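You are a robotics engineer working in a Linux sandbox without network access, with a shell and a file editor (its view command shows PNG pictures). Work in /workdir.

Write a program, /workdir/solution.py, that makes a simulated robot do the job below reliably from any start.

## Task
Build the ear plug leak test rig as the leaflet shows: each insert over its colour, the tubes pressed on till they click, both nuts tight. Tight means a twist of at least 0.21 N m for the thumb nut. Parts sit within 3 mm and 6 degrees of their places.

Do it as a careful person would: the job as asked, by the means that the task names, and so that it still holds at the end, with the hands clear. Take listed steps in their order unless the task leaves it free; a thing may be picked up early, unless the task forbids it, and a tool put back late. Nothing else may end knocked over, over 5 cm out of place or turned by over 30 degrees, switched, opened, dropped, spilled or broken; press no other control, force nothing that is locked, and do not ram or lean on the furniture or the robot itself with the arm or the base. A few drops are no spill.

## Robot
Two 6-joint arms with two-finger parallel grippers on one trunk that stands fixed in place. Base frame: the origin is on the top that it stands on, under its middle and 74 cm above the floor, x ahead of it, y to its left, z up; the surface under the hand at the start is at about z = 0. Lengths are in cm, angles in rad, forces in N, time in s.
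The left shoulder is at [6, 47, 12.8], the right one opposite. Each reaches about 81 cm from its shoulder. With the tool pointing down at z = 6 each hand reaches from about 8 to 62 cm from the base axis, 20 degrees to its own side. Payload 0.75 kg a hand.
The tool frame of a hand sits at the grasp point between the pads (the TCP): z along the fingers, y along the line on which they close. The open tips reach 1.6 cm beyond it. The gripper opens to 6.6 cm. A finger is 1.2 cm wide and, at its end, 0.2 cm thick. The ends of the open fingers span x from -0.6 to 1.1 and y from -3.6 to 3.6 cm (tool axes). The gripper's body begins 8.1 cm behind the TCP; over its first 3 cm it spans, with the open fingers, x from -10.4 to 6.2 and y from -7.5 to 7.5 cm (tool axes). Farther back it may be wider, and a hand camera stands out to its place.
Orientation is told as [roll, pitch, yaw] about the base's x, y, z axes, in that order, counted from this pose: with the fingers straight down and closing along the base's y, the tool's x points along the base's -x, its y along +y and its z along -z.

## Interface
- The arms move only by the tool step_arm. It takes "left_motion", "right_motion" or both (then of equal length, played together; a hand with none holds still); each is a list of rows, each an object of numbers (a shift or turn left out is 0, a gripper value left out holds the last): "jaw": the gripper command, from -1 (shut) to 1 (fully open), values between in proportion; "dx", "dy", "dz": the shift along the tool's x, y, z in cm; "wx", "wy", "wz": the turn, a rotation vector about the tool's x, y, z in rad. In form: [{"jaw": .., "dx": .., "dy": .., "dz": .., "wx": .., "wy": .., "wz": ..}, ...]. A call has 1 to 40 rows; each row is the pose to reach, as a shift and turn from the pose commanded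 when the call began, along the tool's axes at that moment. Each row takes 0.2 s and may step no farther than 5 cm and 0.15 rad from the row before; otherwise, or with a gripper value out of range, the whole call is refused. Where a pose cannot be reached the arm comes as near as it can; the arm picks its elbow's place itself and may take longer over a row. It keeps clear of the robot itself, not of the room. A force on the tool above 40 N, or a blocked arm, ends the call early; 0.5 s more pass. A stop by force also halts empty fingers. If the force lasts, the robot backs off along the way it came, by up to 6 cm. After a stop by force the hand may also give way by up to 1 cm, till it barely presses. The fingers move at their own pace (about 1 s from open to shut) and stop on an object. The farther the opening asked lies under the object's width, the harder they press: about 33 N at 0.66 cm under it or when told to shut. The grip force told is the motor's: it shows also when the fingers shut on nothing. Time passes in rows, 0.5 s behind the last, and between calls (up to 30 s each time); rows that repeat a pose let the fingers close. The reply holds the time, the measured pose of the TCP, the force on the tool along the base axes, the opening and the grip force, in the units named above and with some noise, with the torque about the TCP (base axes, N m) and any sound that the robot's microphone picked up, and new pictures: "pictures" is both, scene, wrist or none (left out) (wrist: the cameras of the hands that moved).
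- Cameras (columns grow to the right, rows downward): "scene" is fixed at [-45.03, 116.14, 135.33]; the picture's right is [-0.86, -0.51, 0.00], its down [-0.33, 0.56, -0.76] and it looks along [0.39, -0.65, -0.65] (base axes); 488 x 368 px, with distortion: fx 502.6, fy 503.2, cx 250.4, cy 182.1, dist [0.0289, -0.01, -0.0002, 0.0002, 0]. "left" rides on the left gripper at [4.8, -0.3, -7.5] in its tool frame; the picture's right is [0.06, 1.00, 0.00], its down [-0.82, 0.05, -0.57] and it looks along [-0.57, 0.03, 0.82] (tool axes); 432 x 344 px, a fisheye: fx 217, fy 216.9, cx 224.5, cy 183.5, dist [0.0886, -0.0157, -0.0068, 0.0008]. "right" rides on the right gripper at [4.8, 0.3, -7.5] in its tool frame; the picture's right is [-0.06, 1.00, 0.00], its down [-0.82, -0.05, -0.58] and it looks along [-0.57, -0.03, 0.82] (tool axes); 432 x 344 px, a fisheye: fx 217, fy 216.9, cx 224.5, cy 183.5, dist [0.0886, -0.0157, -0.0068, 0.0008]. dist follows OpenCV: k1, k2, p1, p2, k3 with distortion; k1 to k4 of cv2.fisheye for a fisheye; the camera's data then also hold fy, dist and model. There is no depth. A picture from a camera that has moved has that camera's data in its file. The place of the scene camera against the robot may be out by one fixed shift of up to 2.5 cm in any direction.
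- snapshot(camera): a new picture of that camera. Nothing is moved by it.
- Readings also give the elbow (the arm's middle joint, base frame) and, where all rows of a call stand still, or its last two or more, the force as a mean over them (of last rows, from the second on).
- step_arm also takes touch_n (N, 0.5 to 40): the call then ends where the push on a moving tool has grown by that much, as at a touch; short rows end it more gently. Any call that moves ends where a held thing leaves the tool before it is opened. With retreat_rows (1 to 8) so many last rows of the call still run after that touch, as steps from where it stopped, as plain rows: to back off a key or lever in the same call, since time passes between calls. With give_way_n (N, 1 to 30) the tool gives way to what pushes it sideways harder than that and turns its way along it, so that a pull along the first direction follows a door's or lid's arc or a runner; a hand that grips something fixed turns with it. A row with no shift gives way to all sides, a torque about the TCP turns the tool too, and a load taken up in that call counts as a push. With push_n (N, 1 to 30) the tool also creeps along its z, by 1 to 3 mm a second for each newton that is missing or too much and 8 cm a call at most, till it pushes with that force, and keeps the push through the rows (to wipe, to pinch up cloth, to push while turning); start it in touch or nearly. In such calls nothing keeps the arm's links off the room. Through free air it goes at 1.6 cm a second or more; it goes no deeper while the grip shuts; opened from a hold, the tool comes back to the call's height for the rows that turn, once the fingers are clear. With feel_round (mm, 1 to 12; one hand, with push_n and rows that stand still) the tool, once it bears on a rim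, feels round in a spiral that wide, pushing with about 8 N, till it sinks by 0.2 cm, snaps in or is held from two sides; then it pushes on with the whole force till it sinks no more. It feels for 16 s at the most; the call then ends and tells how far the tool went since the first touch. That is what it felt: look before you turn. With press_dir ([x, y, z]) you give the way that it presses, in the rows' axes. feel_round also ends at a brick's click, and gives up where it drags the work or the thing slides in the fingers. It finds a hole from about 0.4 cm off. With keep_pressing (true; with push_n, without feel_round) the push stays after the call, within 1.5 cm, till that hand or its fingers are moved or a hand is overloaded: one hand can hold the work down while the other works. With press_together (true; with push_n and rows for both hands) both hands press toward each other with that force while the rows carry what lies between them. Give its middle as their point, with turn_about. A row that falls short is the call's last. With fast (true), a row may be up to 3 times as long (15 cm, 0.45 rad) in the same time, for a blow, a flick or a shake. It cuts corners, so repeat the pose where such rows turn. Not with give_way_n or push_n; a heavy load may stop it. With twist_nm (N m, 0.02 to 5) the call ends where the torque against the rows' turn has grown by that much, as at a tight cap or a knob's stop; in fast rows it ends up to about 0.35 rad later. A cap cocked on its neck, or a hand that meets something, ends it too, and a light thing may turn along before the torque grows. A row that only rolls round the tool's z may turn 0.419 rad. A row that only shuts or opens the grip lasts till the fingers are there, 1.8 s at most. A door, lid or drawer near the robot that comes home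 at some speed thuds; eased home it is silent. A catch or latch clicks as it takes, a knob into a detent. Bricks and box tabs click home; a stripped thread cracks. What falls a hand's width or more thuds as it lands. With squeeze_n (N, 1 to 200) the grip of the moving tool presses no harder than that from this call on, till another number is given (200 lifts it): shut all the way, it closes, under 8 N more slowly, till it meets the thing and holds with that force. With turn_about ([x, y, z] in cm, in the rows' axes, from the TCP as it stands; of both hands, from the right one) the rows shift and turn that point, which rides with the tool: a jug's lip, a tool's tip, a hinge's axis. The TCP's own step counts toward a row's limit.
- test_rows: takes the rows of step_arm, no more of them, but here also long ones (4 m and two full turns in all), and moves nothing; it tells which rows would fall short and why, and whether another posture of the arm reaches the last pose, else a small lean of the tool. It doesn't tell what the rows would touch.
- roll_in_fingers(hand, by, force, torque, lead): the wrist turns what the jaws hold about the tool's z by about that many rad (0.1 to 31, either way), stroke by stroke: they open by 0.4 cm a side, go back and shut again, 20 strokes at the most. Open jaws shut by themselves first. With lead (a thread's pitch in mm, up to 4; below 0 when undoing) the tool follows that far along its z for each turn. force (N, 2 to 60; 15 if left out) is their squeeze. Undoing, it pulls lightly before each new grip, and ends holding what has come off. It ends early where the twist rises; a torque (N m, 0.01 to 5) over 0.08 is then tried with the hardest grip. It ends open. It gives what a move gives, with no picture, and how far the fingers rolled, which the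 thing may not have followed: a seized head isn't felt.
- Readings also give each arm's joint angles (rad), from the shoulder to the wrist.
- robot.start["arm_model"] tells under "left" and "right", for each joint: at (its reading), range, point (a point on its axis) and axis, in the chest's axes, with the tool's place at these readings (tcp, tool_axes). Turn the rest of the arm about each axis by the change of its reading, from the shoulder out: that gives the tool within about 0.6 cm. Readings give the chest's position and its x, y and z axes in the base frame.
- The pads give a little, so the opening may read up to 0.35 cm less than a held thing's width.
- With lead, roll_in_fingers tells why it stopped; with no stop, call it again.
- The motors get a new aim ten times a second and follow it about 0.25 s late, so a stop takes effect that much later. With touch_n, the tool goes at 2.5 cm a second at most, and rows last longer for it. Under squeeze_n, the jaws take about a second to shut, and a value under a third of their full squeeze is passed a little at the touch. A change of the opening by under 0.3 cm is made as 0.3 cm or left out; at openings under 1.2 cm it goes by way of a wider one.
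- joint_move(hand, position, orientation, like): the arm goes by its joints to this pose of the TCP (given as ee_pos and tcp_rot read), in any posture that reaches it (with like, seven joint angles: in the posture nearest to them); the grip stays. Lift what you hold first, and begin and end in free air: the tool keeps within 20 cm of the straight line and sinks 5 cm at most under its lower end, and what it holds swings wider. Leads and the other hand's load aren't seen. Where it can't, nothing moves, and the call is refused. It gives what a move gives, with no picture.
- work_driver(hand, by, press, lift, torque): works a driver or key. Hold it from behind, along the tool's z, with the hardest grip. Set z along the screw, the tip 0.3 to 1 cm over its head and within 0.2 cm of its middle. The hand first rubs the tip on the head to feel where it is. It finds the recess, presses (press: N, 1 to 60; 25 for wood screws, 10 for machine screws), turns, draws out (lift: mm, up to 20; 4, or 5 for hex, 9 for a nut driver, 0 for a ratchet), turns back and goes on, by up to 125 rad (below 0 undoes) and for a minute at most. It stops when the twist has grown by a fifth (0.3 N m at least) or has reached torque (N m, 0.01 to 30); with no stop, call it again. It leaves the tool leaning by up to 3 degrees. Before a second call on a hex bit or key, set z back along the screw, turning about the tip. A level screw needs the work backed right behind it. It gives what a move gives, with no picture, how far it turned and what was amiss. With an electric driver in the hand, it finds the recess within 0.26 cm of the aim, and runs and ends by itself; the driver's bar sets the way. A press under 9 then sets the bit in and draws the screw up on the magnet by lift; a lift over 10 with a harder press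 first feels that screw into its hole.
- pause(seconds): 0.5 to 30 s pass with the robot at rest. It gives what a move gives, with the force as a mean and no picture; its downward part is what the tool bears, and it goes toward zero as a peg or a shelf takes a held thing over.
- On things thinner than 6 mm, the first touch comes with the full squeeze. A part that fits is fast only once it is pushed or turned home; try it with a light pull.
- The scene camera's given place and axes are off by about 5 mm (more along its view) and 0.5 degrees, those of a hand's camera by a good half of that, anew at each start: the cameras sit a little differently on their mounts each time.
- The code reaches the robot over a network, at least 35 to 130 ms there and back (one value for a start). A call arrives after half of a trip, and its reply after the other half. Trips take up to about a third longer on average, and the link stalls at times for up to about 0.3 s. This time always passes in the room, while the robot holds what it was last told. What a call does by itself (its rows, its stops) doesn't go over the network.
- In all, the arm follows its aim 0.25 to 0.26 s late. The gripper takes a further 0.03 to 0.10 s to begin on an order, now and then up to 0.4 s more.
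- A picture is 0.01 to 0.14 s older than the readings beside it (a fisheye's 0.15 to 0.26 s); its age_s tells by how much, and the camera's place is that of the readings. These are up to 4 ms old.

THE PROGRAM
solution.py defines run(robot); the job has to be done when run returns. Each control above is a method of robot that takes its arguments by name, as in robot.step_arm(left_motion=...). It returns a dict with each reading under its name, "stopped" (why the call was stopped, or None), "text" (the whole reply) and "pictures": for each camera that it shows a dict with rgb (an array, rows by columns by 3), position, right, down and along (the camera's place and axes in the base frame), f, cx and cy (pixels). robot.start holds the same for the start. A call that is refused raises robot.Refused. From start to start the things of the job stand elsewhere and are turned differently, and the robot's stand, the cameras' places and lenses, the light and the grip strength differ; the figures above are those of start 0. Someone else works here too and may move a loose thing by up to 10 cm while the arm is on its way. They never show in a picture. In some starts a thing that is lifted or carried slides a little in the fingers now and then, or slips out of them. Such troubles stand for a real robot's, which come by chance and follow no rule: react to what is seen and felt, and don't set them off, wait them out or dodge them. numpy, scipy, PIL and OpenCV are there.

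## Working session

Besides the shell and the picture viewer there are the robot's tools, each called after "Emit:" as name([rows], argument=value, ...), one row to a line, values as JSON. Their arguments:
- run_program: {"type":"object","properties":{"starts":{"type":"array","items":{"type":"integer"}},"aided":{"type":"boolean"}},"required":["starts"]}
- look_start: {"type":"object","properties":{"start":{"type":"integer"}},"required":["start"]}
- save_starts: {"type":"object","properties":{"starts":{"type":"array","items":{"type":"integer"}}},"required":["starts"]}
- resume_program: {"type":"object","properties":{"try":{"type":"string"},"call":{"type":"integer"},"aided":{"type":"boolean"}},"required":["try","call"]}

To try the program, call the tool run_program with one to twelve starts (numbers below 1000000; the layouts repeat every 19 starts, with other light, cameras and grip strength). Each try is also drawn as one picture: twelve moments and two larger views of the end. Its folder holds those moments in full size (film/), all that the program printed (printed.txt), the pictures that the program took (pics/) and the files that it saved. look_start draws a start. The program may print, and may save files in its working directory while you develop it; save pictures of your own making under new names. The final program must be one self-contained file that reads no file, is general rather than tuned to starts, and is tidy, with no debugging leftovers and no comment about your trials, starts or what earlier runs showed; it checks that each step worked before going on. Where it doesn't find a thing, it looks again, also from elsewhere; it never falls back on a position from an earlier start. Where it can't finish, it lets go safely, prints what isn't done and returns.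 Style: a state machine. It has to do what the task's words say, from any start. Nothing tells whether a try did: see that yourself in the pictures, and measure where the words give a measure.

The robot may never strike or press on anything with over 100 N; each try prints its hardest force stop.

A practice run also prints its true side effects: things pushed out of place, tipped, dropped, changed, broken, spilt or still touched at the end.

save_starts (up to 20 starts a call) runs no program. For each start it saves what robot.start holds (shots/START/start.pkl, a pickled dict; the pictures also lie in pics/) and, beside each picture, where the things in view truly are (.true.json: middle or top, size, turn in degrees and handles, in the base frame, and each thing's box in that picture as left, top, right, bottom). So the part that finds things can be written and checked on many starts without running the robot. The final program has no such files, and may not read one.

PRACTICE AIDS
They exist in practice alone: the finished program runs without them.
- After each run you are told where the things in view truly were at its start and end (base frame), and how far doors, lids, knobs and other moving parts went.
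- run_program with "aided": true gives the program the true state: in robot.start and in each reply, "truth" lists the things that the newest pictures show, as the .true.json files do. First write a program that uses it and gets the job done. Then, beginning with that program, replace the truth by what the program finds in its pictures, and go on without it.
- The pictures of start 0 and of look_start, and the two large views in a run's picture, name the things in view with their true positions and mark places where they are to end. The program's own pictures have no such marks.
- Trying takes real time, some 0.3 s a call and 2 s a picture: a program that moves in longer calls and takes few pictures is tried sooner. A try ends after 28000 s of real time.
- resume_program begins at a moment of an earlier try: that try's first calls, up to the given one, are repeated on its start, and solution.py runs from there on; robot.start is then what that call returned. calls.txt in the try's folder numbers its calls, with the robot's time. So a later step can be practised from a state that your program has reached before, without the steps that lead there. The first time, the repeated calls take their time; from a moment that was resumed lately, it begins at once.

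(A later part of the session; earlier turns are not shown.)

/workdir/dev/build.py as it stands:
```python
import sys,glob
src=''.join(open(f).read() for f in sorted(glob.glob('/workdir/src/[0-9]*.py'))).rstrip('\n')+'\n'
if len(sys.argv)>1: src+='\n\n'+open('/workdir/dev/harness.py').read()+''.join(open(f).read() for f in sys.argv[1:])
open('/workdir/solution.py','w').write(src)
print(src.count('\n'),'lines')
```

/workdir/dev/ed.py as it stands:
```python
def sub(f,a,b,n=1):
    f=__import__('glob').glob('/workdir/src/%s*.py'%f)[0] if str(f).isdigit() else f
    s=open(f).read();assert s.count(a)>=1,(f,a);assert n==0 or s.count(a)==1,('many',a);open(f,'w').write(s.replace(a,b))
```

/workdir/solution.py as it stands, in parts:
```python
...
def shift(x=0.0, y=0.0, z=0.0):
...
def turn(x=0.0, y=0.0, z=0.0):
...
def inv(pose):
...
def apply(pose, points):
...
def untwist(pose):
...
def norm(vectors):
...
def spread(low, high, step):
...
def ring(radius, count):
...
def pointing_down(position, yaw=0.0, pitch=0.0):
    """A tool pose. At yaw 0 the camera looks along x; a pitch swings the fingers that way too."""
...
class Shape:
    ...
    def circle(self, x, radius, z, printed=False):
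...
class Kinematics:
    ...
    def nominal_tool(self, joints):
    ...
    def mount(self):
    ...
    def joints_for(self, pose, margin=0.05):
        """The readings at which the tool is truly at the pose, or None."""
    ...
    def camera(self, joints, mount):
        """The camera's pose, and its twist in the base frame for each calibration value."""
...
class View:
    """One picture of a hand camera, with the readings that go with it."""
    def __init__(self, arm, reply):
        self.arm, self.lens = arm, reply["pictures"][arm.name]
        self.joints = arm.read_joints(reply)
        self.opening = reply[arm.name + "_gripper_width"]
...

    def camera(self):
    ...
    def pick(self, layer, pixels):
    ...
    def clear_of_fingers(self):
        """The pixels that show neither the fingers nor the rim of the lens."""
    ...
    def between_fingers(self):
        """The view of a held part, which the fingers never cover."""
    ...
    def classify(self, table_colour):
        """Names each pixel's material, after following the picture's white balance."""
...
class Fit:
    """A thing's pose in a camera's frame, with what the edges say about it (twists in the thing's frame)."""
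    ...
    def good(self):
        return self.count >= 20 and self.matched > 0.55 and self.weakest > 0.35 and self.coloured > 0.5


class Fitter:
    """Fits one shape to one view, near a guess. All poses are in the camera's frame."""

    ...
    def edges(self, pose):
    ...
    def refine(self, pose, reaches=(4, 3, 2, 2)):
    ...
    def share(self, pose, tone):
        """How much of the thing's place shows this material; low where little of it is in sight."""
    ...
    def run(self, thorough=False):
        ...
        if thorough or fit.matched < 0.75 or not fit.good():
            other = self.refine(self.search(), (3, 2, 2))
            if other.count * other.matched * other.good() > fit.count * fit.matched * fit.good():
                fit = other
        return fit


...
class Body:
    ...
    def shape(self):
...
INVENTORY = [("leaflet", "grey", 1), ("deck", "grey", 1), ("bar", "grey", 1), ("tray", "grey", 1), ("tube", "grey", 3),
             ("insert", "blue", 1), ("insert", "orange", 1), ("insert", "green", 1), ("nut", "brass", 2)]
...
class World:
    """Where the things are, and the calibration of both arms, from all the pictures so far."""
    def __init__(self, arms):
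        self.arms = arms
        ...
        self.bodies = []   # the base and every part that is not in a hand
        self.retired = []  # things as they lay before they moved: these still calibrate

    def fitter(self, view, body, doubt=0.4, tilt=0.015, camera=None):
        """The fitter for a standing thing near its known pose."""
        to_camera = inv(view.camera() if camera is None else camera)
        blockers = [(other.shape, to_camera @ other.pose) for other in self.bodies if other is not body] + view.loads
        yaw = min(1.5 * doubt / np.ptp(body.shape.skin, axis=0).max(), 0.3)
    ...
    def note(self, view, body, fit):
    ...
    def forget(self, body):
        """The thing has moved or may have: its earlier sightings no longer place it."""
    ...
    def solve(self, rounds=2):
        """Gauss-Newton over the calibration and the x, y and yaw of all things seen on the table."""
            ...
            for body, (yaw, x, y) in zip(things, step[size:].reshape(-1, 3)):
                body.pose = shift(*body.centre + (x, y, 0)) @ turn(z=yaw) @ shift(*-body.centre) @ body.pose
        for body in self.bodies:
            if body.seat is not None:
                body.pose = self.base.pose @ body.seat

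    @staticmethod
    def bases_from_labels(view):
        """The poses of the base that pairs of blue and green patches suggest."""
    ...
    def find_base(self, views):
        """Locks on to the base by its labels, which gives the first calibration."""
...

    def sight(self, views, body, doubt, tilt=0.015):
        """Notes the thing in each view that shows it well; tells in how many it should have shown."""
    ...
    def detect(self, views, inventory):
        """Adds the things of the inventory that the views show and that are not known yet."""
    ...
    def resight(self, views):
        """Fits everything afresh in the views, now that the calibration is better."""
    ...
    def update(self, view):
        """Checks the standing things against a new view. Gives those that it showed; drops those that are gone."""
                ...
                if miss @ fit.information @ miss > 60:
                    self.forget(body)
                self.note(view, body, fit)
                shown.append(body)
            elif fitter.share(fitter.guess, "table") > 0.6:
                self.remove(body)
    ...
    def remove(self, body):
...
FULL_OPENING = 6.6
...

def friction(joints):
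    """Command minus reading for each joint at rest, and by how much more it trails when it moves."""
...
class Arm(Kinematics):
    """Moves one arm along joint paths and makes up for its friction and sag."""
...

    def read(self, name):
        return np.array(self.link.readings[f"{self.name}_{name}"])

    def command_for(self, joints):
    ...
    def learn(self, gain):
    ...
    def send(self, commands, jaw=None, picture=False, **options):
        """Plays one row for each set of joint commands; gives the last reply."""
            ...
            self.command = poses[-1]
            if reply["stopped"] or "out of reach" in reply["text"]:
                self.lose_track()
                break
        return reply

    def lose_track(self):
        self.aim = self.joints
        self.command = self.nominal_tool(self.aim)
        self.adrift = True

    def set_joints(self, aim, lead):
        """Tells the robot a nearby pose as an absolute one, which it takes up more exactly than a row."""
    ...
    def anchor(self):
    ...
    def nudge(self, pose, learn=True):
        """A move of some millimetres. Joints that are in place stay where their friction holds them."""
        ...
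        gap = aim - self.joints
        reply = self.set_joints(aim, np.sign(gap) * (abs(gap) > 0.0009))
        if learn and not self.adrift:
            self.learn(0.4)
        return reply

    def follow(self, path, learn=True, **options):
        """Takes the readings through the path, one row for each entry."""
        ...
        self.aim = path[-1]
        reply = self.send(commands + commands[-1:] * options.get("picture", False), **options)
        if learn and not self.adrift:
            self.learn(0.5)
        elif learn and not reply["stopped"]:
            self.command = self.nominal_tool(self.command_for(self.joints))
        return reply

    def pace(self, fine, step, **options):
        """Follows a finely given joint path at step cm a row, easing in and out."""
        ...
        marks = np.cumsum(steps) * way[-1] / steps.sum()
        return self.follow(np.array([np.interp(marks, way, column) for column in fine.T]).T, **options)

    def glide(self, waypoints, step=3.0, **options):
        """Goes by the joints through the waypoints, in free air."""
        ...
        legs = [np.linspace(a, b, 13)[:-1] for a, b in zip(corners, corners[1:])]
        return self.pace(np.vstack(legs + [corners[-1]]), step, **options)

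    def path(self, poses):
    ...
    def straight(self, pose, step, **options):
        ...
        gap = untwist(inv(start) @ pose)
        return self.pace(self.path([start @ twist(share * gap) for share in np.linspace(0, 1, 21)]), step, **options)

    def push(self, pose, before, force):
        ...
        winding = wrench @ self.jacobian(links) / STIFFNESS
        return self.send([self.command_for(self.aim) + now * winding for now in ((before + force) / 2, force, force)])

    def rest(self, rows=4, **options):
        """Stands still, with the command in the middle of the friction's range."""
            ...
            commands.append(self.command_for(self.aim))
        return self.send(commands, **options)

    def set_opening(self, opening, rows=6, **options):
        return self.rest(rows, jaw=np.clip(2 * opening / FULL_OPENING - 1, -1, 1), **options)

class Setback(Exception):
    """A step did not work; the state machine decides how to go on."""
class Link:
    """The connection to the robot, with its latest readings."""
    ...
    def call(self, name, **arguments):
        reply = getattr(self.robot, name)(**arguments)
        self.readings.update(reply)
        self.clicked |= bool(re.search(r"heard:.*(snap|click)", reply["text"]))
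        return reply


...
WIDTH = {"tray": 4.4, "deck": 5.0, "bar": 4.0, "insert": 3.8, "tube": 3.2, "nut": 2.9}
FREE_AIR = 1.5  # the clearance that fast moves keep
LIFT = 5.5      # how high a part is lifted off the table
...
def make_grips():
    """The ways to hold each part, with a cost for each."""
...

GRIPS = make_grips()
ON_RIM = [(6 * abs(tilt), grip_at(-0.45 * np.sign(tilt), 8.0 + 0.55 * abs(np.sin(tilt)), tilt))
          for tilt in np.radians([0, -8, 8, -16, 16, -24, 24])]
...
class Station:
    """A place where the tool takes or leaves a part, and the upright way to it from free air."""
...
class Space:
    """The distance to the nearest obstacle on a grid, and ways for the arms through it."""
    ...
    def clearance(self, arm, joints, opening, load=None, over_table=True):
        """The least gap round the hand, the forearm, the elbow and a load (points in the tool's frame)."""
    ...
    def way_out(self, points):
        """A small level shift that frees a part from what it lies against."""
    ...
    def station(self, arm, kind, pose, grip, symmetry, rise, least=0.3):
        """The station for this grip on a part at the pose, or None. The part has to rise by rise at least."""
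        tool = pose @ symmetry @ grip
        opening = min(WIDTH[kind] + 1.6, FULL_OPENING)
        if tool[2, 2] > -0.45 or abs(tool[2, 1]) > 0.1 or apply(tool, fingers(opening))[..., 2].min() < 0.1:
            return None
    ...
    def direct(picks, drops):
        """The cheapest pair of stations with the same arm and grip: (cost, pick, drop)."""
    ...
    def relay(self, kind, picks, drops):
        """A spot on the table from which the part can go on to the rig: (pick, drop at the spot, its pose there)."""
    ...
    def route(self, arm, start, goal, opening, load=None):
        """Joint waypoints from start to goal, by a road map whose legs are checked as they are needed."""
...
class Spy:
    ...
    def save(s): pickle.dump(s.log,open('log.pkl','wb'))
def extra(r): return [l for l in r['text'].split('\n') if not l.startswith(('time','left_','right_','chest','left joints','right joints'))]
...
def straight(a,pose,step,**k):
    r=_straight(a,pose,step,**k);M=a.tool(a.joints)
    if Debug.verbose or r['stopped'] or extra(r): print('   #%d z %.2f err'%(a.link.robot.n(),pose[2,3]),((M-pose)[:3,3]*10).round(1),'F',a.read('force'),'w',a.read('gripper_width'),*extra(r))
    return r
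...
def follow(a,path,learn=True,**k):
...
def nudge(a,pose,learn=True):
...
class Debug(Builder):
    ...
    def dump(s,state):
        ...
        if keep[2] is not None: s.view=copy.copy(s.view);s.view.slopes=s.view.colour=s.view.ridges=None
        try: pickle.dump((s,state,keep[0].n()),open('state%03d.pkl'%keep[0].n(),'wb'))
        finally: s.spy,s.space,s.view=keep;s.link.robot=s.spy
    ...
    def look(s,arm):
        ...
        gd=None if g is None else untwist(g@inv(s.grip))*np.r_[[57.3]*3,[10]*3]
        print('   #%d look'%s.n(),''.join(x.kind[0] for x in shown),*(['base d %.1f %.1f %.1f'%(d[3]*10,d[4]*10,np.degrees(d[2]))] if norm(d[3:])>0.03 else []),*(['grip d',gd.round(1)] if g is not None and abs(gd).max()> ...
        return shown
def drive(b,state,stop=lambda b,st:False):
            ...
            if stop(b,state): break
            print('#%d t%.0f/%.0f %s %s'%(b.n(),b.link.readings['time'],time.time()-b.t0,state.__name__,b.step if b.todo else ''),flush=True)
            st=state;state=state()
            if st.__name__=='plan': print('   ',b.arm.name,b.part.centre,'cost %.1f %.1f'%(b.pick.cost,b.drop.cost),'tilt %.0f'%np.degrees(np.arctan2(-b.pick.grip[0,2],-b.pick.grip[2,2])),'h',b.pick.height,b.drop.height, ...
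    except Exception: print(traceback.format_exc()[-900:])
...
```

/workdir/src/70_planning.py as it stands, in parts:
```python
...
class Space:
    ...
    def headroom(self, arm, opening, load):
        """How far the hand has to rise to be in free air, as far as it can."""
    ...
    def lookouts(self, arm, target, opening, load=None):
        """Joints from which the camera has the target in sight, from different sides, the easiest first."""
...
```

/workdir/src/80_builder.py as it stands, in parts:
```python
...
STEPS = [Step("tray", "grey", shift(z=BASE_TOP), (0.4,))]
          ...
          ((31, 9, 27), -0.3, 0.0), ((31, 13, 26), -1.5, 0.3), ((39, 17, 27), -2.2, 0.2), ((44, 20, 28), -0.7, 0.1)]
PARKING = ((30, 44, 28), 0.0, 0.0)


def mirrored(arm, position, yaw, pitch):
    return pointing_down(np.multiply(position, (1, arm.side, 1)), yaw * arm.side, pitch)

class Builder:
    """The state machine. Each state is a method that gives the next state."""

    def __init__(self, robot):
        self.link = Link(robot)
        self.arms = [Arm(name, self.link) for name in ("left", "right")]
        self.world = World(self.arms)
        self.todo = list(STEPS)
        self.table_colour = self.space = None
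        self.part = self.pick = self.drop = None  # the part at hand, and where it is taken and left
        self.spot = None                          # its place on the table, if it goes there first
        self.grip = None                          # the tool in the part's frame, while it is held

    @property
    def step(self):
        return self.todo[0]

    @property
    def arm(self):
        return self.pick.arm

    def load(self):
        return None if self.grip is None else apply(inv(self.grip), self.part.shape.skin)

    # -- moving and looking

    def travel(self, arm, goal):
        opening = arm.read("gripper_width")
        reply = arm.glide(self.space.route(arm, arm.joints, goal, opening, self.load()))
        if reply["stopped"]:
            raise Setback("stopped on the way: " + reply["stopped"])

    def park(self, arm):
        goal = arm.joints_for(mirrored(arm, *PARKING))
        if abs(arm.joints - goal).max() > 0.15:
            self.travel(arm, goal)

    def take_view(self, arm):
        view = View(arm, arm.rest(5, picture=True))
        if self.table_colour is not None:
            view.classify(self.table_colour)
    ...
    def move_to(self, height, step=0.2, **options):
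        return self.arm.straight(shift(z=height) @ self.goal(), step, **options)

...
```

```bash
cd /workdir && python - <<'EOF'
s=open('src/80_builder.py').read()
head=s[:s.index('class Builder:')]
head=head.replace('''PARKING = ((30, 44, 28), 0.0, 0.0)
''','''PARKING = ((30, 44, 28), 0.0, 0.0)
SEARCH_TARGETS = np.array([(x, y, 0) for x in (4, 22, 40) for y in (-36, -12, 12, 36)])
MAX_SETBACKS = 10  # for one step
''')
body='''class Builder:
    """The state machine. Each state is a method that gives the next state."""

    def __init__(self, robot):
        self.link = Link(robot)
        self.arms = [Arm(name, self.link) for name in ("left", "right")]
        self.arm = self.arms[0]                   # the arm at work; the other one is parked
        self.world = World(self.arms)
        self.todo, self.setbacks = list(STEPS), 0
        self.table_colour = self.space = self.view = None
        self.part = self.pick = self.drop = None  # the part at hand, and where it is taken and left
        self.spot = None                          # its place on the table, if it goes there first
        self.grip = None                          # the tool in the part's frame, while it is held
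        self.grip_seen, self.grip_tries = False, 0
        self.placed = False                       # the part is on the rig, but its step is not finished

    def run(self):
        state = self.survey
        while state:
            try:
                state = state()
            except Setback as setback:
                state = self.after(setback)

    def after(self, setback):
        print(f"{self.step}: {setback}")
        self.setbacks += 1
        return self.recover if self.setbacks <= MAX_SETBACKS else None

    @property
    def step(self):
        return self.todo[0]

    def load(self):
        return None if self.grip is None else apply(inv(self.grip), self.part.shape.skin)

    def holding(self):
        return abs(self.arm.opening - WIDTH[self.part.kind] + 0.15) < 0.45

    def place(self):
        return self.world.base.pose @ self.step.seat if self.spot is None else self.spot

    def goal(self):
        """The tool's pose with the part in its next place."""
        return self.place() @ self.drop.symmetry @ self.grip

    # -- moving

    def travel(self, goal):
        self.arm.glide(self.space.route(self.arm, self.arm.joints, goal, self.arm.opening, self.load()))

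    def park(self):
        goal = self.arm.joints_for(mirrored(self.arm, *PARKING))
        if abs(self.arm.joints - goal).max() > 0.15:
            self.travel(goal)

    def engage(self, arm):
        if arm is not self.arm:
            self.park()
            self.arm = arm

    def withdraw(self):
        """Straight up into free air."""
        arm = self.arm
        arm.anchor()
        height = self.space.headroom(arm, arm.opening, self.load())
        if height:
            arm.straight(shift(z=height) @ arm.tool(arm.joints), 0.4)

    # -- looking

    def take_view(self):
        self.view = View(self.arm, self.arm.rest(5, picture=True))
        if self.table_colour is not None:
            self.view.classify(self.table_colour)
        return self.view

    def look(self):
        """Takes a picture, measures what the hand holds and checks the table. Gives the things it showed."""
        view = self.take_view()
        if self.grip is not None:
            self.measure_grip(view)
        return self.world.update(view)

    def look_at(self, target, rank):
        """Looks at a point from the easiest side, or from another one for a higher rank."""
        arms = self.arms if self.grip is None else [self.arm]
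        options = [(cost + (arm is not self.arm), arm, joints) for arm in arms
                   for cost, joints in self.space.lookouts(arm, target, FULL_OPENING, self.load())]
        if not options:
            return []
        _, arm, joints = sorted(options, key=lambda option: option[0])[2 * rank % len(options)]
        self.engage(arm)
        self.travel(joints)
        if self.grip is None:
            arm.set_opening(FULL_OPENING, 4)
        return self.look()

    def measure_grip(self, view):
        """Fits the held part between the pads; farther afield if it has slid or swung there."""
        to_camera, held = inv(view.arm.mount()), inv(self.grip)
        centred = shift(held[0, 3], 0, held[2, 3]) @ turn(y=np.arctan2(held[0, 2], held[2, 2]))

        def fit_near(swing, doubt):
            guess = shift(z=1.0) @ turn(y=swing) @ shift(z=-1.0) @ centred
            return Fitter(view.between_fingers(), self.part.shape, self.part.tone, to_camera @ guess,
                          to_camera @ shift(z=1.0), (0.01, 0.1, 0.01, doubt, 0.05, doubt)).run()

        fit = fit_near(0, 0.3)
        if not fit.good():
            fit = max((fit_near(swing, 0.7) for swing in spread(-0.8, 0.8, 0.2)), key=Fit.merit)
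        self.grip_seen = fit.good()
        if self.grip_seen:
            self.grip = inv(view.arm.mount() @ fit.pose)
        view.loads = [(self.part.shape, to_camera @ inv(self.grip))]

    def insist_on_grip(self):
        if not (self.grip_seen and self.holding()):
            raise Setback("the part does not show in the hand")

    def vantage(self, near):
        """Joints close to the pose from which the camera sees much of the base past the load."""
        arm, options = self.arm, []
        for radius, lift in itertools.product((0, 5, 10, 15), (0, 4)):
            for offset in ring(radius, 8 if radius else 1):
                joints = arm.joints_for(shift(*offset + (0, 0, lift)) @ near)
                if joints is not None and self.space.clearance(arm, joints, arm.opening, self.load()) >= FREE_AIR:
                    fitter = self.world.fitter(self.view, self.world.base, camera=arm.tool(joints) @ arm.mount())
                    options.append((min(len(fitter.edges(fitter.guess).points), 220) - 4 * (radius + lift), joints))
        return max(options, key=lambda option: option[0], default=(0, self.drop.top))[1]

    # -- states: finding things

    def survey(self):
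        views = []
        for arm in self.arms:
            x, y, _ = arm.tool(arm.joints)[:3, 3]
            if abs(y) < 20:
                arm.glide([arm.joints_for(pointing_down((x - 2, y + 3 * arm.side, 26)))])
            arm.glide([arm.joints_for(mirrored(arm, *PARKING))], jaw=1)
        for self.arm in self.arms:
            for pose in SURVEY:
                self.arm.glide([self.arm.joints_for(mirrored(self.arm, *pose))])
                views.append(self.take_view())
            self.arm.glide([self.arm.joints_for(mirrored(self.arm, *PARKING))])
        self.table_colour = np.median(np.vstack([view.colour[:140][view.clear[:140]][::7] for view in views]), axis=0)
        for view in views:
            view.classify(self.table_colour)
        self.world.find_base(views)
        self.world.resight(views)
        self.world.detect(views, INVENTORY)
        for arm in self.arms:
            arm.mount_doubt = 8
        for view in views:
            view.clear = view.clear_of_fingers()
        self.world.resight(views)
        return self.plan

    def search(self):
        """Looks for the part: where it was last, from several sides, and then all over the table."""
        world, wanted, views = self.world, (self.step.kind, self.step.tone), [self.view]
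        self.space = Space(world.bodies)
        last = world.last_seen.get(wanted, world.base.centre) * (1, 1, 0)
        targets = [(last, rank) for rank in range(3)]
        targets += [(target, 0) for target in sorted(SEARCH_TARGETS, key=lambda target: norm(target - last))]
        for target, rank in targets:
            world.detect(views[-3:], [item for item in INVENTORY if item[:2] == wanted])
            if world.loose(*wanted):
                return self.plan
            self.look_at(target, rank)
            views.append(self.view)
        raise Setback("the part is nowhere to be seen")

    def find_rig(self):
        for rank in range(4):
            if self.world.refind_base(self.view):
                return self.plan
            self.look_at(self.world.base.centre, rank)
        raise Setback("the base is nowhere to be seen")

    # -- states: bringing a part to its place

    def drops(self, space, grips):
        step = self.step
        return space.stations(self.arms, step.kind, self.world.base.pose @ step.seat, step.ledges[0] + 1.0, grips)

    def plan(self):
        """Chooses a part, an arm and a grip; and a spot on the way, if no one grip serves both ends."""
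        step, world = self.step, self.world
        if self.placed:
            return self.check
        if self.grip is not None:
            return self.reroute
        plans = []
        for part in world.loose(step.kind, step.tone):
            space = Space([body for body in world.bodies if body is not part])
            picks = space.stations(self.arms, step.kind, part.pose, LIFT, GRIPS[step.kind])
            drops = self.drops(space, SEATING_GRIPS[step.kind])
            plans.append((space.direct(picks, drops), part, space, picks, drops))
        if not plans:
            return self.search
        (_, self.pick, self.drop), self.part, self.space, picks, drops = min(plans, key=lambda plan: (plan[0][0], not plan[3]))
        self.spot = None
        if self.pick is None:
            self.pick, self.drop, self.spot = self.space.relay(step.kind, picks, drops)
        return self.approach

    def reroute(self):
        """Finds a way on for the part as it now sits in the hand: to the rig, or to the table for a fresh grip."""
        self.space, self.spot = Space(self.world.bodies), None
        self.grip_tries += 1
        key = self.arm, id(self.grip)
        self.drop = self.drops(self.space, [(0, self.grip)]).get(key)
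        if self.drop is None or not self.grip_seen or self.grip_tries > 3 or not seats_with(self.step.kind, self.grip):
            held = {key: Station(self.arm, self.grip, np.eye(4), 0, self.arm.joints, 0)}
            _, self.drop, self.spot = self.space.relay(self.step.kind, held, self.drops(self.space, SEATING_GRIPS[self.step.kind]))
        return self.carry

    def approach(self):
        self.engage(self.pick.arm)
        before = self.part.pose
        self.travel(self.pick.top)
        self.arm.set_opening(FULL_OPENING, 3)
        shown = self.look()
        if self.part in self.world.bodies and self.part not in shown:
            self.world.remove(self.part)
        if self.part not in shown or norm(untwist(inv(before) @ self.part.pose)[3:]) > 0.6:
            raise Setback("the part is not where it was")
        return self.grasp

    def grasp(self):
        arm, tool, opening = self.arm, self.pick.tool(self.part.pose), open_for(self.part.kind)
        arm.straight(shift(z=self.pick.height) @ tool, 1.0, jaw=jaw_for(opening))
        for height in (3.0, 1.0, 0.35, 0.0):
            arm.straight(shift(z=height) @ tool, 0.5)
        arm.set_opening(0, 8)
        if not self.holding():
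            arm.set_opening(opening)
            self.world.forget(self.part)
            raise Setback("the fingers did not close on the part")
        self.world.remove(self.part)
        self.grip = inv(self.part.pose @ self.pick.symmetry) @ arm.tool(arm.joints)
        self.grip_tries, self.link.clicked = 0, False
        aside = self.space.way_out(apply(self.part.pose, self.part.shape.skin))
        if aside.any():
            arm.straight(shift(*aside[:2], 0.4) @ tool, 0.3)
        arm.straight(shift(*aside[:2], self.pick.height) @ tool, 1.0)
        self.look()
        self.insist_on_grip()
        return self.carry

    def carry(self):
        arm = self.arm
        if self.spot is None:
            self.travel(self.vantage(arm.tool(self.drop.top)))
            if self.world.base not in self.look() and not self.world.refind_base(self.view):
                return self.find_rig
        for arrived in (False, True):
            slid = untwist(inv(self.drop.grip) @ self.grip)
            if norm(slid[:3]) > 0.12 or norm(slid[3:]) > 0.8 or norm((arm.tool(self.drop.top) - self.goal())[:2, 3]) > 1.5:
                raise Setback("the part has slid in the fingers, or its place has moved")
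            if not arrived:
                joints = arm.joints_for(shift(z=self.drop.height) @ self.goal(), margin=0)
                self.travel(self.drop.top if joints is None else joints)
                self.look()
        return self.seat

    def misses(self, offset=(0, 0)):
        """From where each foot of the held part is to stand to where it is."""
        feet = apply(inv(self.grip), FEET.get(self.part.kind, np.zeros((1, 3))))
        return apply(self.arm.tool(self.arm.joints), feet) - apply(shift(*offset) @ self.goal(), feet)

    def height(self):
        return self.misses()[:, 2].mean()

    def move_to(self, height, step=0.2, **options):
        return self.arm.straight(shift(z=height) @ self.goal(), step, **options)

    def hover(self, height, offset=(0, 0)):
        for _ in range(6):
            self.arm.nudge(shift(*offset, height) @ self.goal())
            if norm((self.misses(offset) - (0, 0, height)) * (1, 1, 0.4)).max() < 0.05:
                break

    def peck(self, ledge, attempt):
        """Comes straight down on a rim from just above it; a little to the side on later attempts."""
        offset = PECKS[attempt]
        self.hover(ledge + 0.2, offset)
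        for depth in (-0.05, 0.1, 0.3):
            self.arm.nudge(shift(*offset, ledge - depth) @ self.goal(), learn=depth < 0.2)

    def tip_in(self, ledge, attempt):
        """Dips one side of a plate's holes past the step on the posts, slides up to them and levels it."""
        side, along, place = (-1) ** attempt, (0, 0.06, -0.06)[attempt // 2 % 3], self.place()
        for roll, across, depth in ((0.035, -0.08, -0.2), (0.035, -0.08, 0.15), (0.03, 0.12, 0.25), (0, 0.05, 0.35)):
            pose = place @ shift(along, side * across, ledge - depth) @ turn(x=side * roll) @ inv(place) @ self.goal()
            self.arm.straight(pose, 0.1 if across < 0 else 0.03, learn=depth < 0)

    def feel_past(self, ledge, way):
        """Lowers the part past a rim that may catch it."""
        self.move_to(ledge + 0.6, 0.6)
        for attempt in range(len(PECKS)):
            way(ledge, attempt)
            self.look()
            self.insist_on_grip()
            if self.misses()[:, 2].max() < ledge - 0.11:
                return
        raise Setback("the part does not go in")

    def lower(self):
        """Takes the part down to its place; a plate that tilts and jams is measured and levelled."""
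        for _ in range(3):
            for height in spread(0, max(self.height(), 0.01), 1.0)[-2::-1]:
                self.move_to(max(height, 0.05), learn=height > 0)
                if self.height() > height + 0.4:
                    break
            else:
                return
            self.look()
            self.move_to(self.height() + 0.3)
        raise Setback("the part is blocked")

    def seat(self):
        if self.spot is None:
            self.insist_on_grip()
            for ledge, way in zip(self.step.ledges, (self.peck, self.tip_in)):
                self.feel_past(ledge, way)
        self.lower()
        return self.release

    def release(self):
        arm, goal = self.arm, self.goal()
        arm.aim = arm.joints
        arm.set_opening(open_for(self.part.kind))
        self.placed = self.spot is None
        self.part.pose, self.grip = goal @ inv(self.grip), None
        self.part.seat = inv(self.world.base.pose) @ self.part.pose if self.placed else None
        self.world.bodies.append(self.part)
        arm.straight(shift(z=self.drop.height) @ goal, 0.8)
        self.look()
        return self.plan

    def check(self):
        self.space = Space(self.world.bodies)
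        return {"tube": self.press, "nut": self.tighten}.get(self.step.kind, self.advance)

    def advance(self):
        self.todo.pop(0)
        self.placed, self.setbacks = False, 0
        return self.plan if self.todo else None

    # -- states: making parts fast

    def take_station(self, grips, rise):
        """Brings the better arm over the part that stands on the rig."""
        space = Space([body for body in self.world.bodies if body is not self.part])
        stations = space.stations(self.arms, self.part.kind, self.part.pose, rise, grips).values()
        if not stations:
            raise Setback("no arm reaches the part on the rig")
        self.pick = min(stations, key=lambda station: station.cost + 0.3 * (station.arm is not self.arm))
        self.engage(self.pick.arm)
        self.travel(self.pick.top)

    def press(self):
        """Sets both fingertips on the tube's rim and pushes, harder and harder, till it clicks."""
        if self.link.clicked:
            return self.advance
        self.take_station(ON_RIM, 3.0)
        arm = self.arm
        self.look()
        fit = self.world.fitter(self.view, self.part, 0.12, 0.015).run()
        aside = apply(self.view.camera() @ fit.pose, np.array([0, 0, 5.0])) - self.part.centre
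        tool = shift(*aside[:2] * fit.good()) @ self.pick.tool(self.part.pose)
        arm.set_opening(2.55)
        arm.straight(shift(z=1.0) @ tool, 0.5)
        for height in (0.5, 0.3, 0.3):
            arm.nudge(shift(z=height) @ tool)
        force = 0
        while force < 60 and not self.link.clicked:
            arm.push(tool, force, force := force + 3)
        while force > 0:
            arm.push(tool, force, force := max(force - 6, 0))
        arm.nudge(shift(z=0.3) @ arm.tool(arm.joints))
        arm.straight(shift(z=self.pick.height) @ tool, 0.8)
        if not self.link.clicked:
            raise Setback("the tube does not click")
        self.part.seat = shift(z=-0.2) @ self.part.seat
        return self.advance

    def tighten(self):
        return None

    # -- states: trouble

    def recover(self):
        """Gets the hand clear and takes stock."""
        if self.grip is not None and self.arm.opening < 0.5:
            self.world.last_seen[self.part.kind, self.part.tone] = self.arm.tool(self.arm.joints)[:3, 3]
            self.grip = None
        self.withdraw()
        if self.grip is None:
            self.arm.set_opening(FULL_OPENING)
        self.look()
        return self.plan
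'''
open('src/80_builder.py','w').write(head+body)
exec(open('/workdir/dev/ed.py').read())
sub(40,'''        return self.count >= 20 and self.matched > 0.55 and self.weakest > 0.35 and self.coloured > 0.5
''','''        return self.count >= 20 and self.matched > 0.55 and self.weakest > 0.35 and self.coloured > 0.5

    def merit(self):
        return self.count * self.matched * self.good()
''')
sub(40,'''            other = self.refine(self.search(), (3, 2, 2))
            if other.count * other.matched * other.good() > fit.count * fit.matched * fit.good():
                fit = other
''','''            fit = max(fit, self.refine(self.search(), (3, 2, 2)), key=Fit.merit)
''')
sub(50,'''        self.retired = []  # things as they lay before they moved: these still calibrate
''','''        self.retired = []  # things as they lay before they moved: these still calibrate
        self.last_seen = {}

    def loose(self, kind, tone):
        return [body for body in self.bodies if (body.kind, body.tone) == (kind, tone) and body.seat is None]
''')
sub(50,'''                body.pose = shift(*body.centre + (x, y, 0)) @ turn(z=yaw) @ shift(*-body.centre) @ body.pose
        for body in self.bodies:
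''','''                body.pose = shift(*body.centre + (x, y, 0)) @ turn(z=yaw) @ shift(*-body.centre) @ body.pose
        self.move_rig(self.base.pose)

    def move_rig(self, pose):
        self.base.pose = pose
        for body in self.bodies:
''')
sub(50,'''    def sight(self, views''','''    def refind_base(self, view):
        """Finds the base again after it may have moved; tells whether the view showed it."""
        known = self.base.pose
        for pose in [known] + self.bases_from_labels(view):
            self.move_rig(pose)
            fit = self.fitter(view, self.base, 1.0).run(thorough=True)
            if fit.good() and fit.count > 80 and fit.matched > 0.7:
                self.forget(self.base)
                self.note(view, self.base, fit)
                self.solve(4)
                return True
        self.move_rig(known)
        return False

    def sight(self, views''')
sub(50,'''            elif fitter.share(fitter.guess, "table") > 0.6:''','''            elif body is not self.base and fitter.share(fitter.guess, "table") > 0.6:''')
sub(50,'''        self.forget(body)
        self.bodies.remove(body)''','''        self.forget(body)
        self.bodies.remove(body)
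        self.last_seen[body.kind, body.tone] = body.centre''')
sub(60,'''    def read(self, name):
        return np.array(self.link.readings[f"{self.name}_{name}"])
''','''    @property
    def opening(self):
        return self.link.readings[self.name + "_gripper_width"]
''')
sub(60,'''            if reply["stopped"] or "out of reach" in reply["text"]:
                self.lose_track()
                break
        return reply

    def lose_track(self):
        self.aim = self.joints
        self.command = self.nominal_tool(self.aim)
        self.adrift = True
''','''            self.heed(reply)
        return reply

    def heed(self, reply):
        if reply["stopped"] or "out of reach" in reply["text"]:
            self.lose_track()
            raise Setback(f"the arm has stopped ({reply['stopped'] or 'out of reach'})")

    def lose_track(self):
        self.aim = self.joints
        self.command = self.nominal_tool(self.aim)
        self.adrift = True
''')
sub(60,'''        if reply["stopped"]:
            self.lose_track()
        return reply
''','''        self.heed(reply)
''')
sub(60,'''        reply = self.set_joints(aim, np.sign(gap) * (abs(gap) > 0.0009))
        if learn and not self.adrift:
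            self.learn(0.4)
        return reply
''','''        self.set_joints(aim, np.sign(gap) * (abs(gap) > 0.0009))
        if learn:
            self.learn(0.4)
''')
sub(60,'''        reply = self.send(commands + commands[-1:] * options.get("picture", False), **options)
        if learn and not self.adrift:
            self.learn(0.5)
        elif learn and not reply["stopped"]:
            self.command = self.nominal_tool(self.command_for(self.joints))
        return reply
''','''        self.send(commands, **options)
        if learn:
            self.learn(0.5)
''')
sub(60,'''        return self.pace(np.vstack(legs''','''        self.pace(np.vstack(legs''')
sub(60,'''        return self.pace(self.path(''','''        self.pace(self.path(''')
sub(60,'''        return self.follow(np.array([np.interp''','''        self.follow(np.array([np.interp''')
sub(60,'''        return self.send([self.command_for(self.aim) + now''','''        self.send([self.command_for(self.aim) + now''')
sub(60,'''        return self.rest(rows, jaw=np.clip(2 * opening / FULL_OPENING - 1, -1, 1), **options)''','''        self.rest(rows, jaw=jaw_for(opening), **options)''')
sub(60,'''def friction(joints):''','''def jaw_for(opening):
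    return np.clip(2 * opening / FULL_OPENING - 1, -1, 1)


def friction(joints):''')
sub(60,'''        reply = getattr(self.robot, name)(**arguments)
''','''        try:
            reply = getattr(self.robot, name)(**arguments)
        except self.robot.Refused as refusal:
            raise Setback(f"the robot refused a call ({refusal})") from refusal
''')
sub(80,'''        return self.arm.straight(shift(z=height) @ self.goal(), step, **options)''','''        self.arm.straight(shift(z=height) @ self.goal(), step, **options)''')
sub(70,'''GRIPS = make_grips()
''','''def seats_with(kind, grip):
    """A nut is turned about the tool's axis, so it has to sit on that."""
    return kind != "nut" or norm(grip[:2, 2]) < 0.08 and norm(grip[:2, 3]) < 0.3


def open_for(kind):
    return min(WIDTH[kind] + 1.6, FULL_OPENING)


GRIPS = make_grips()
SEATING_GRIPS = {kind: [(cost, grip) for cost, grip in grips if seats_with(kind, grip)] for kind, grips in GRIPS.items()}
''')
sub(70,'''        opening = min(WIDTH[kind] + 1.6, FULL_OPENING)
''','''        opening = open_for(kind)
''')
EOF
cat > dev/dbg.py <<'EOF'
def rd(a,name): return np.array(a.link.readings[f"{a.name}_{name}"])
Arm.read=rd
def overlay(b,view,name,extra=(),k=2):
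    o=cv2.resize(view.lens['rgb'][...,::-1],None,fx=k,fy=k,interpolation=cv2.INTER_CUBIC);C=inv(view.camera())
    items=[(x.shape,C@x.pose,(0,0,255)) for x in b.world.bodies]+[(s,p,(255,0,255)) for s,p in list(view.loads)+list(extra)]
    for i,(s,p,col) in enumerate(items):
        f=Fitter(view,s,'grey',p,p,np.ones(6),[(a,c) for j,(a,c,_) in enumerate(items) if j!=i])
        for u in f.edges(p).pixels: cv2.circle(o,tuple((((u+.5)*k-.5)*16).astype(int)),10,col,-1,cv2.LINE_AA,4)
    cv2.putText(o,name,(4,16),0,0.6,(0,255,255),1);cv2.imwrite(name+'.jpg',o)
_call=Link.call
def call(l,name,**k):
    r=_call(l,name,**k)
    if r['stopped'] or extra(r): print('   #%d %s'%(l.robot.n(),name),r['stopped'] or '',*extra(r))
    return r
Link.call=call
_straight=Arm.straight
def straight(a,pose,step,**k):
    _straight(a,pose,step,**k);M=a.tool(a.joints)
    if Debug.verbose: print('   #%d z %.2f err'%(a.link.robot.n(),pose[2,3]),((M-pose)[:3,3]*10).round(1),'F',a.read('force'),'w',a.opening)
Arm.straight=straight
_push=Arm.push
def push(a,pose,f0,f):
    c=a.link.clicked;_push(a,pose,f0,f)
    if Debug.pushes or c!=a.link.clicked: print('   push',f,((a.tool(a.joints)-pose)[:3,3]*10).round(1),a.read('force'),a.opening)
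Arm.push=push
def register():
    m=types.ModuleType(__name__);m.__dict__.update(globals());sys.modules[__name__]=m
class Debug(Builder):
    verbose=False;pushes=False
    def __init__(s,robot):
        s.spy=Spy(robot);super().__init__(s.spy);s.t0=time.time()
    def n(s): return s.spy.n()
    def dump(s,state):
        register();keep=(s.spy,s.space,s.view);s.spy=s.link.robot=s.space=None
        if keep[2] is not None: s.view=copy.copy(s.view);s.view.slopes=s.view.colour=s.view.ridges=None
        try: pickle.dump((s,state,keep[0].n()),open('state%03d.pkl'%keep[0].n(),'wb'))
        finally: s.spy,s.space,s.view=keep;s.link.robot=s.spy
    @staticmethod
    def resume(robot,path):
        register();s,state,n=pickle.load(open(path,'rb'));s.spy=s.link.robot=Spy(robot);s.spy.first=n;s.t0=time.time()
        fresh=Builder(s.spy)
        if 'arm' not in s.__dict__: s.arm=s.pick.arm
        for k,v in fresh.__dict__.items(): s.__dict__.setdefault(k,v)
        for k,v in fresh.world.__dict__.items(): s.world.__dict__.setdefault(k,v)
        s.todo=STEPS[-len(s.todo):]
        s.space=Space([x for x in s.world.bodies if x is not s.part])
        if s.view is not None:
            v=s.view;w=View(v.arm,{**s.link.readings,'pictures':{v.arm.name:v.lens}});v.arm.mounts.pop();v.slopes,v.colour=w.slopes,w.colour;v.classify(s.table_colour)
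        return s,getattr(s,state)
    def look(s):
        g=s.grip;P=s.world.base.pose if s.world.base else None;old=list(s.world.bodies)
        try: shown=super().look()
        finally: overlay(s,s.view,'v%03d'%s.n())
        d=untwist(inv(P)@s.world.base.pose)
        gd=None if g is None else untwist(g@inv(s.grip))*np.r_[[57.3]*3,[10]*3]
        print('   #%d look'%s.n(),''.join(x.kind[0] for x in shown),*(['base d %.1f %.1f %.1f'%(d[3]*10,d[4]*10,np.degrees(d[2]))] if norm(d[3:])>0.03 else []),*(['grip d',gd.round(1)] if g is not None and abs(gd).max()>0.8 else []),*(['UNSEEN'] if g is not None and not s.grip_seen else []),*(['miss',(s.misses()*[10,10,1]).round(2).tolist(),'Fz',s.arm.read('force')[2]] if g is not None and s.drop and norm(s.misses()[0,:2])<1 else []),*['GONE '+str(x) for x in old if x not in s.world.bodies])
        return shown
def drive(b,state,stop=lambda b,st:False):
    try:
        while state:
            b.dump(state.__name__)
            if stop(b,state): break
            print('#%d t%.0f/%.0f %s %s'%(b.n(),b.link.readings['time'],time.time()-b.t0,state.__name__,b.step if b.todo else ''),flush=True)
            st=state
            try: state=state()
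            except Setback as e: print('SETBACK',end=' ');state=b.after(e);continue
            if state==b.approach or st==b.reroute: print('   ',b.drop.arm.name,b.part.centre,'cost %.1f %.1f'%(b.pick.cost,b.drop.cost),'tilt %.0f'%np.degrees(np.arctan2(-b.drop.grip[0,2],-b.drop.grip[2,2])),'h',b.pick.height,b.drop.height,'' if b.spot is None else b.spot[:2,3])
    except Exception: print(traceback.format_exc()[-1200:])
    finally: b.spy.save()
EOF
cat > dev/e4.py <<'EOF'
def run(robot):
    b,st=Debug.resume(robot,'/workdir/runs/033_start19/state427.pkl')
    drive(b,st,lambda b,st:b.step.kind=='nut' and st.__name__=='seat')
EOF
python dev/build.py dev/dbg.py dev/e4.py; python -m pyflakes solution.py 2>/dev/null | head; python dev/t5.py 0
```

```text
1754 lines
0 24s tra:l2.1/-14/2 dec:l3.6/-14/2 ins:l4.4/11/2 ins:r3.5/0/3 ins:l3.5/-12/2 tub:r2.0/-58/2 rim0 tub:l3.7/57/2 rim-8 tub:r2.3/68/2>(23,-31) tub:r2.3/-58/2 rim0 bar:r1.9/-14/2 nut:l1.1/0/2 nut:l1.0/0/1>(14,-6) nut:r1.1/0/2
```

Emit:
resume_program(try="033_start19", call=427)

```text
start 19: the program ran to its end; ended at 1101 s after 21 calls; force stops 0; side effects: leak nut1 is still touched; picture: runs/035_start19/film.png
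truly, at the start (base frame, cm): leak rig base middle [32.3, -1.0, 9.5], turned -80.0 degrees; drip tray middle [17.8, 3.5, 1.3], turned -78.0 degrees; deck plate middle [35.0, 16.0, 0.5], turned 0.0 degrees; canal insert middle [6.1, -7.5, 2.2], turned -169.0 degrees; canal insert middle [27.0, -17.4, 2.2], turned -14.0 degrees; canal insert middle [36.4, 26.8, 2.2], turned -58.0 degrees; clamp bar middle [41.6, -35.2, 0.6], turned 74.0 degrees; water tube middle [45.5, 7.4, 1.5], turned 37.0 degrees; water tube middle [45.1, -2.0, 1.5], turned -97.0 degrees; water tube middle [17.5, -37.2, 1.5], turned 165.0 degrees; thumb nut middle [29.2, 24.5, 0.8], turned 117.0 degrees; thumb nut middle [12.8, 17.3, 0.8], turned -146.0 degrees; teal swim shirt middle [33.3, 62.0, 3.0], its own corners (two of the hem, then the upper outer ends) [[25.6, 64.1, 0.2], [32.2, 59.1, 0.5], [32.1, 53.4, 0.1], [27.8, 70.9, 0.1]], the middle of its top edge [43.2, 59.5, 0.9], 18% lying open
truly, at the end (base frame, cm): leak rig base middle [32.3, -1.0, 9.5], turned -80.0 degrees; drip tray middle [32.2, -1.2, 2.9], turned -80.0 degrees; deck plate middle [32.2, -1.0, 6.1], turned 100.0 degrees; canal insert middle [31.3, 4.1, 7.8], turned 162.0 degrees; canal insert middle [32.2, -1.0, 7.8], turned -2.0 degrees; canal insert middle [33.2, -6.1, 7.8], turned -98.0 degrees; clamp bar middle [32.3, -1.1, 16.4], turned 100.0 degrees; water tube middle [32.2, -1.0, 11.8], turned -65.0 degrees; water tube middle [33.2, -6.1, 11.8], turned -168.0 degrees; water tube middle [31.3, 4.1, 11.8], turned -139.0 degrees; thumb nut middle [29.8, 32.0, 0.8], turned 114.0 degrees; thumb nut middle [30.5, 8.7, 22.5], turned -127.0 degrees; leak rig leaflet middle [60.4, -4.0, 13.3], turned -90.0 degrees
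#427 t1039/1 plan nut at x = -9.8
    left [29.3  24.48  0.75] cost 0.5 0.6 tilt -0 h 5.5 2.7 
#427 t1039/4 approach nut at x = -9.8
   #431 look bn GONE nut
SETBACK nut at x = -9.8: the part is not where it was
#431 t1057/15 recover nut at x = -9.8
   #433 look bn
#433 t1061/18 plan nut at x = -9.8
    left [12.91 17.21  0.75] cost 0.5 0.6 tilt -0 h 5.5 2.7 
#433 t1061/19 approach nut at x = -9.8
   #436 look bn
#436 t1069/25 grasp nut at x = -9.8
   #444 look  grip d [-0.2 -0.7  0.1  0.9  0.2 -0.3]
#444 t1089/40 carry nut at x = -9.8
   #446 look bl
   #448 look bl miss [[0.08, -0.06, 2.76]] Fz -2.0
```

```bash
cd /workdir && cat > dev/e5.py <<'EOF'
def run(robot):
    b,st=Debug.resume(robot,'/workdir/runs/035_start19/state448.pkl');a=b.arm
    def show(tag): print(tag,'#%d'%b.n(),'t %.0f'%b.link.readings['time'],(b.misses()*10).round(1),'F',a.read('force'),'T',a.read('torque'),'w',a.opening,'j',a.joints)
    try:
        b.move_to(0.8,0.6);b.hover(0.4);show('hover')
        for h in (0.25,0.1,-0.05,-0.2,-0.35):
            a.nudge(shift(z=h)@b.goal(),learn=h>0.2);show('down %.2f'%h)
        b.look();show('look')
        for k in range(3):
            r=b.link.call('roll_in_fingers',hand=a.name,by=6.28,lead=1.25,force=15,torque=0.05)
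            show('roll')
        a.lose_track();a.anchor();a.set_opening(5);b.grip=None;b.look()
    except Exception: print(traceback.format_exc()[-900:])
    b.spy.save()
EOF
python dev/build.py dev/dbg.py dev/e5.py
```

```text
1765 lines
```

Emit:
resume_program(try="035_start19", call=448)

```text
start 19: the program ran to its end; ended at 1275 s after 15 calls; force stops 0; side effects: none; picture: runs/036_start19/film.png
truly, at the start (base frame, cm): leak rig base middle [32.3, -1.0, 9.5], turned -80.0 degrees; drip tray middle [17.8, 3.5, 1.3], turned -78.0 degrees; deck plate middle [35.0, 16.0, 0.5], turned 0.0 degrees; canal insert middle [6.1, -7.5, 2.2], turned -169.0 degrees; canal insert middle [27.0, -17.4, 2.2], turned -14.0 degrees; canal insert middle [36.4, 26.8, 2.2], turned -58.0 degrees; clamp bar middle [41.6, -35.2, 0.6], turned 74.0 degrees; water tube middle [45.5, 7.4, 1.5], turned 37.0 degrees; water tube middle [45.1, -2.0, 1.5], turned -97.0 degrees; water tube middle [17.5, -37.2, 1.5], turned 165.0 degrees; thumb nut middle [29.2, 24.5, 0.8], turned 117.0 degrees; thumb nut middle [12.8, 17.3, 0.8], turned -146.0 degrees; teal swim shirt middle [33.3, 62.0, 3.0], its own corners (two of the hem, then the upper outer ends) [[25.6, 64.1, 0.2], [32.2, 59.1, 0.5], [32.1, 53.4, 0.1], [27.8, 70.9, 0.1]], the middle of its top edge [43.2, 59.5, 0.9], 18% lying open
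truly, at the end (base frame, cm): leak rig base middle [32.4, -0.9, 9.5], turned -80.0 degrees; drip tray middle [32.3, -1.1, 2.9], turned -80.0 degrees; deck plate middle [32.3, -0.9, 6.1], turned 100.0 degrees; canal insert middle [31.5, 4.2, 7.8], turned 161.0 degrees; canal insert middle [32.3, -0.9, 7.8], turned -2.0 degrees; canal insert middle [33.2, -6.1, 7.8], turned -98.0 degrees; clamp bar middle [32.3, -1.0, 16.4], turned 100.0 degrees; water tube middle [32.3, -0.9, 11.8], turned -65.0 degrees; water tube middle [33.2, -6.1, 11.8], turned -169.0 degrees; water tube middle [31.5, 4.2, 11.8], turned -139.0 degrees; thumb nut middle [29.8, 32.0, 0.8], turned 114.0 degrees; thumb nut middle [30.7, 8.7, 18.2], turned -129.0 degrees; leak rig leaflet middle [60.4, -4.0, 13.3], turned -90.0 degrees
hover #451 t 1105 [[0.3 0.1 3.3]] F [ 6.1 -8.7  2. ] T [0.09 0.13 0.  ] w 2.85 j [ 1.02  0.35  1.15 -0.06  1.64 -0.12]
down 0.25 #452 t 1106 [[-1.2  0.   0.9]] F [ 3.9 -5.6  8.5] T [ 0.21  0.04 -0.03] w 2.85 j [ 1.02  0.35  1.15 -0.05  1.64 -0.12]
down 0.10 #453 t 1107 [[0.  0.5 1.9]] F [-2.9  4.4 -3.6] T [0.1  0.14 0.02] w 2.85 j [ 1.02  0.35  1.15 -0.06  1.64 -0.12]
down -0.05 #454 t 1108 [[ 0.6 -0.4 -1.3]] F [ 1.6 -1.7  3.4] T [0.14 0.13 0.  ] w 2.85 j [ 1.02  0.35  1.16 -0.06  1.63 -0.12]
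down -0.20 #455 t 1109 [[ 0.7 -0.4 -2.4]] F [ 2.1 -2.  -2.4] T [-0.19 -0.05  0.  ] w 2.85 j [ 1.02  0.35  1.16 -0.06  1.62 -0.12]
down -0.35 #456 t 1109 [[ 0.7 -0.4 -2.8]] F [ 3.1 -4.1  3.3] T [ 0.15  0.15 -0.01] w 2.85 j [ 1.02  0.35  1.17 -0.06  1.62 -0.12]
   #457 look bl miss [[0.92, -0.52, -0.28]] Fz -1.8
look #457 t 1111 [[ 0.9 -0.5 -2.8]] F [ 0.8 -0.5 -1.8] T [-0.15 -0.08  0.03] w 2.85 j [ 1.02  0.35  1.17 -0.06  1.62 -0.12]
   #458 roll_in_fingers  fingers rolled: 6.283 strokes: 4
roll #458 t 1159 [[ 1.   0.4 -9.5]] F [-0.5 -0.8 -0.7] T [-0.19 -0.05 -0.02] w 6.61 j [ 1.02  0.35  1.19 -0.06  1.6  -0.09]
   #459 roll_in_fingers  fingers rolled: 6.283 strokes: 6
roll #459 t 1219 [[ 1.4  0.3 -8.1]] F [ 0.1 -1.4  0.2] T [0.02 0.04 0.01] w 6.54 j [ 1.02  0.35  1.18 -0.05  1.61 -2.14]
   #460 roll_in_fingers  fingers rolled: 6.283 strokes: 5
roll #460 t 1270 [[  0.5   1.3 -12.3]] F [ 1.7 -2.9  2. ] T [0.09 0.12 0.01] w 4.52 j [ 1.02  0.35  1.2  -0.05  1.6  -2.56]
   #463 look b
```

```bash
cd /workdir && python - <<'EOF'
import pickle
L=pickle.load(open('runs/036_start19/log.pkl','rb'))
for n,k,r in L:
    if n=='roll_in_fingers': print(r['text'],{k:v for k,v in r.items() if not k.startswith(('left','right','chest','text'))})
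EOF
ls runs/036_start19/ runs/036_start19/film; python dev/mont.py dev/m.png 2 1 runs/036_start19/v457.jpg runs/036_start19/v463.jpg
```

```text
time: 1158.8
left_ee_pos: [30.88, 8.49, 19.95]
left_tcp_rot: [0.056, 0.002, -1.107]
left_force: [-0.5, -0.8, -0.7]
left_mean force: [0.51, -1.16, -0.66]
left_torque: [-0.19, -0.05, -0.02]
left_gripper_width: 6.61
left_grasp_force: 0.0
left_joint angles: [1.021, 0.347, 0.0, 1.194, -0.056, 1.599, -0.087]
left_elbow: [14.31, 33.5, 39.01]
right_ee_pos: [29.12, -44.15, 28.14]
right_tcp_rot: [-0.024, -0.002, 0.014]
right_force: [0.7, 0.7, 0.0]
right_mean force: [-0.04, -0.01, -0.02]
right_torque: [0.0, 0.0, -0.04]
right_gripper_width: 5.55
right_grasp_force: 0.0
right_joint angles: [0.143, -0.4, 0.0, 1.791, -0.024, 1.754, 0.124]
right_elbow: [-0.08, -47.89, 42.81]
chest position: [-0.0, -0.02, 12.8]
chest axes: [[1.0, 0.0, 0.0], [0.0, 1.0, 0.0], [0.0, 0.0, 1.0]]
fingers rolled: 6.283
strokes: 4 {'stopped': None, 'time': 1158.8, 'fingers rolled': 6.283, 'strokes': 4, 'pictures': {}}
time: 1219.3
left_ee_pos: [31.02, 8.52, 20.09]
left_tcp_rot: [-0.028, 0.042, 3.126]
left_force: [0.1, -1.4, 0.2]
left_mean force: [0.02, 0.3, -0.7]
left_torque: [0.02, 0.04, 0.01]
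left_gripper_width: 6.54
left_grasp_force: 0.1
left_joint angles: [1.018, 0.351, 0.0, 1.183, -0.051, 1.607, -2.143]
left_elbow: [14.4, 33.52, 38.91]
right_ee_pos: [29.11, -44.17, 28.18]
right_tcp_rot: [-0.021, 0.002, 0.012]
right_force: [0.1, 1.2, 0.1]
right_mean force: [-0.26, 0.19, -0.03]
right_torque: [-0.02, 0.0, -0.05]
right_gripper_width: 5.55
right_grasp_force: 0.0
right_joint angles: [0.14, -0.398, 0.0, 1.787, -0.021, 1.758, 0.122]
right_elbow: [-0.08, -47.89, 42.81]
chest position: [-0.0, -0.02, 12.8]
chest axes: [[1.0, 0.0, 0.0], [0.0, 1.0, 0.0], [0.0, 0.0, 1.0]]
fingers rolled: 6.283
strokes: 6 {'stopped': None, 'time': 1219.3, 'fingers rolled': 6.283, 'strokes': 6, 'pictures': {}}
time: 1270.2
left_ee_pos: [30.89, 8.58, 19.67]
left_tcp_rot: [-0.049, 0.025, 2.705]
left_force: [1.7, -2.9, 2.0]
left_mean force: [2.47, -3.57, 2.2]
left_torque: [0.09, 0.12, 0.01]
left_gripper_width: 4.52
left_grasp_force: 0.1
left_joint angles: [1.019, 0.351, 0.0, 1.197, -0.054, 1.599, -2.56]
left_elbow: [14.31, 33.51, 38.89]
right_ee_pos: [29.11, -44.16, 28.16]
right_tcp_rot: [-0.021, 0.004, 0.014]
right_force: [-0.5, 0.4, 1.9]
right_mean force: [-0.17, -0.14, 0.15]
right_torque: [0.01, -0.02, 0.0]
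right_gripper_width: 5.55
right_grasp_force: 0.2
right_joint angles: [0.14, -0.398, 0.0, 1.787, -0.021, 1.758, 0.122]
right_elbow: [-0.08, -47.89, 42.81]
chest position: [-0.0, -0.02, 12.8]
chest axes: [[1.0, 0.0, 0.0], [0.0, 1.0, 0.0], [0.0, 0.0, 1.0]]
fingers rolled: 6.283
strokes: 5 {'stopped': None, 'time': 1270.2, 'fingers rolled': 6.283, 'strokes': 5, 'pictures': {}}
runs/036_start19/:
calls.txt
film
film.png
log.pkl
pics
printed.txt
solution.py
v457.jpg
v463.jpg

runs/036_start19/film:
00_1038s.png
01_1038s.png
02_1094s.png
03_1094s.png
04_1094s.png
05_1159s.png
06_1159s.png
07_1270s.png
08_1270s.png
09_1270s.png
10_1275s.png
11_1275s.png
```

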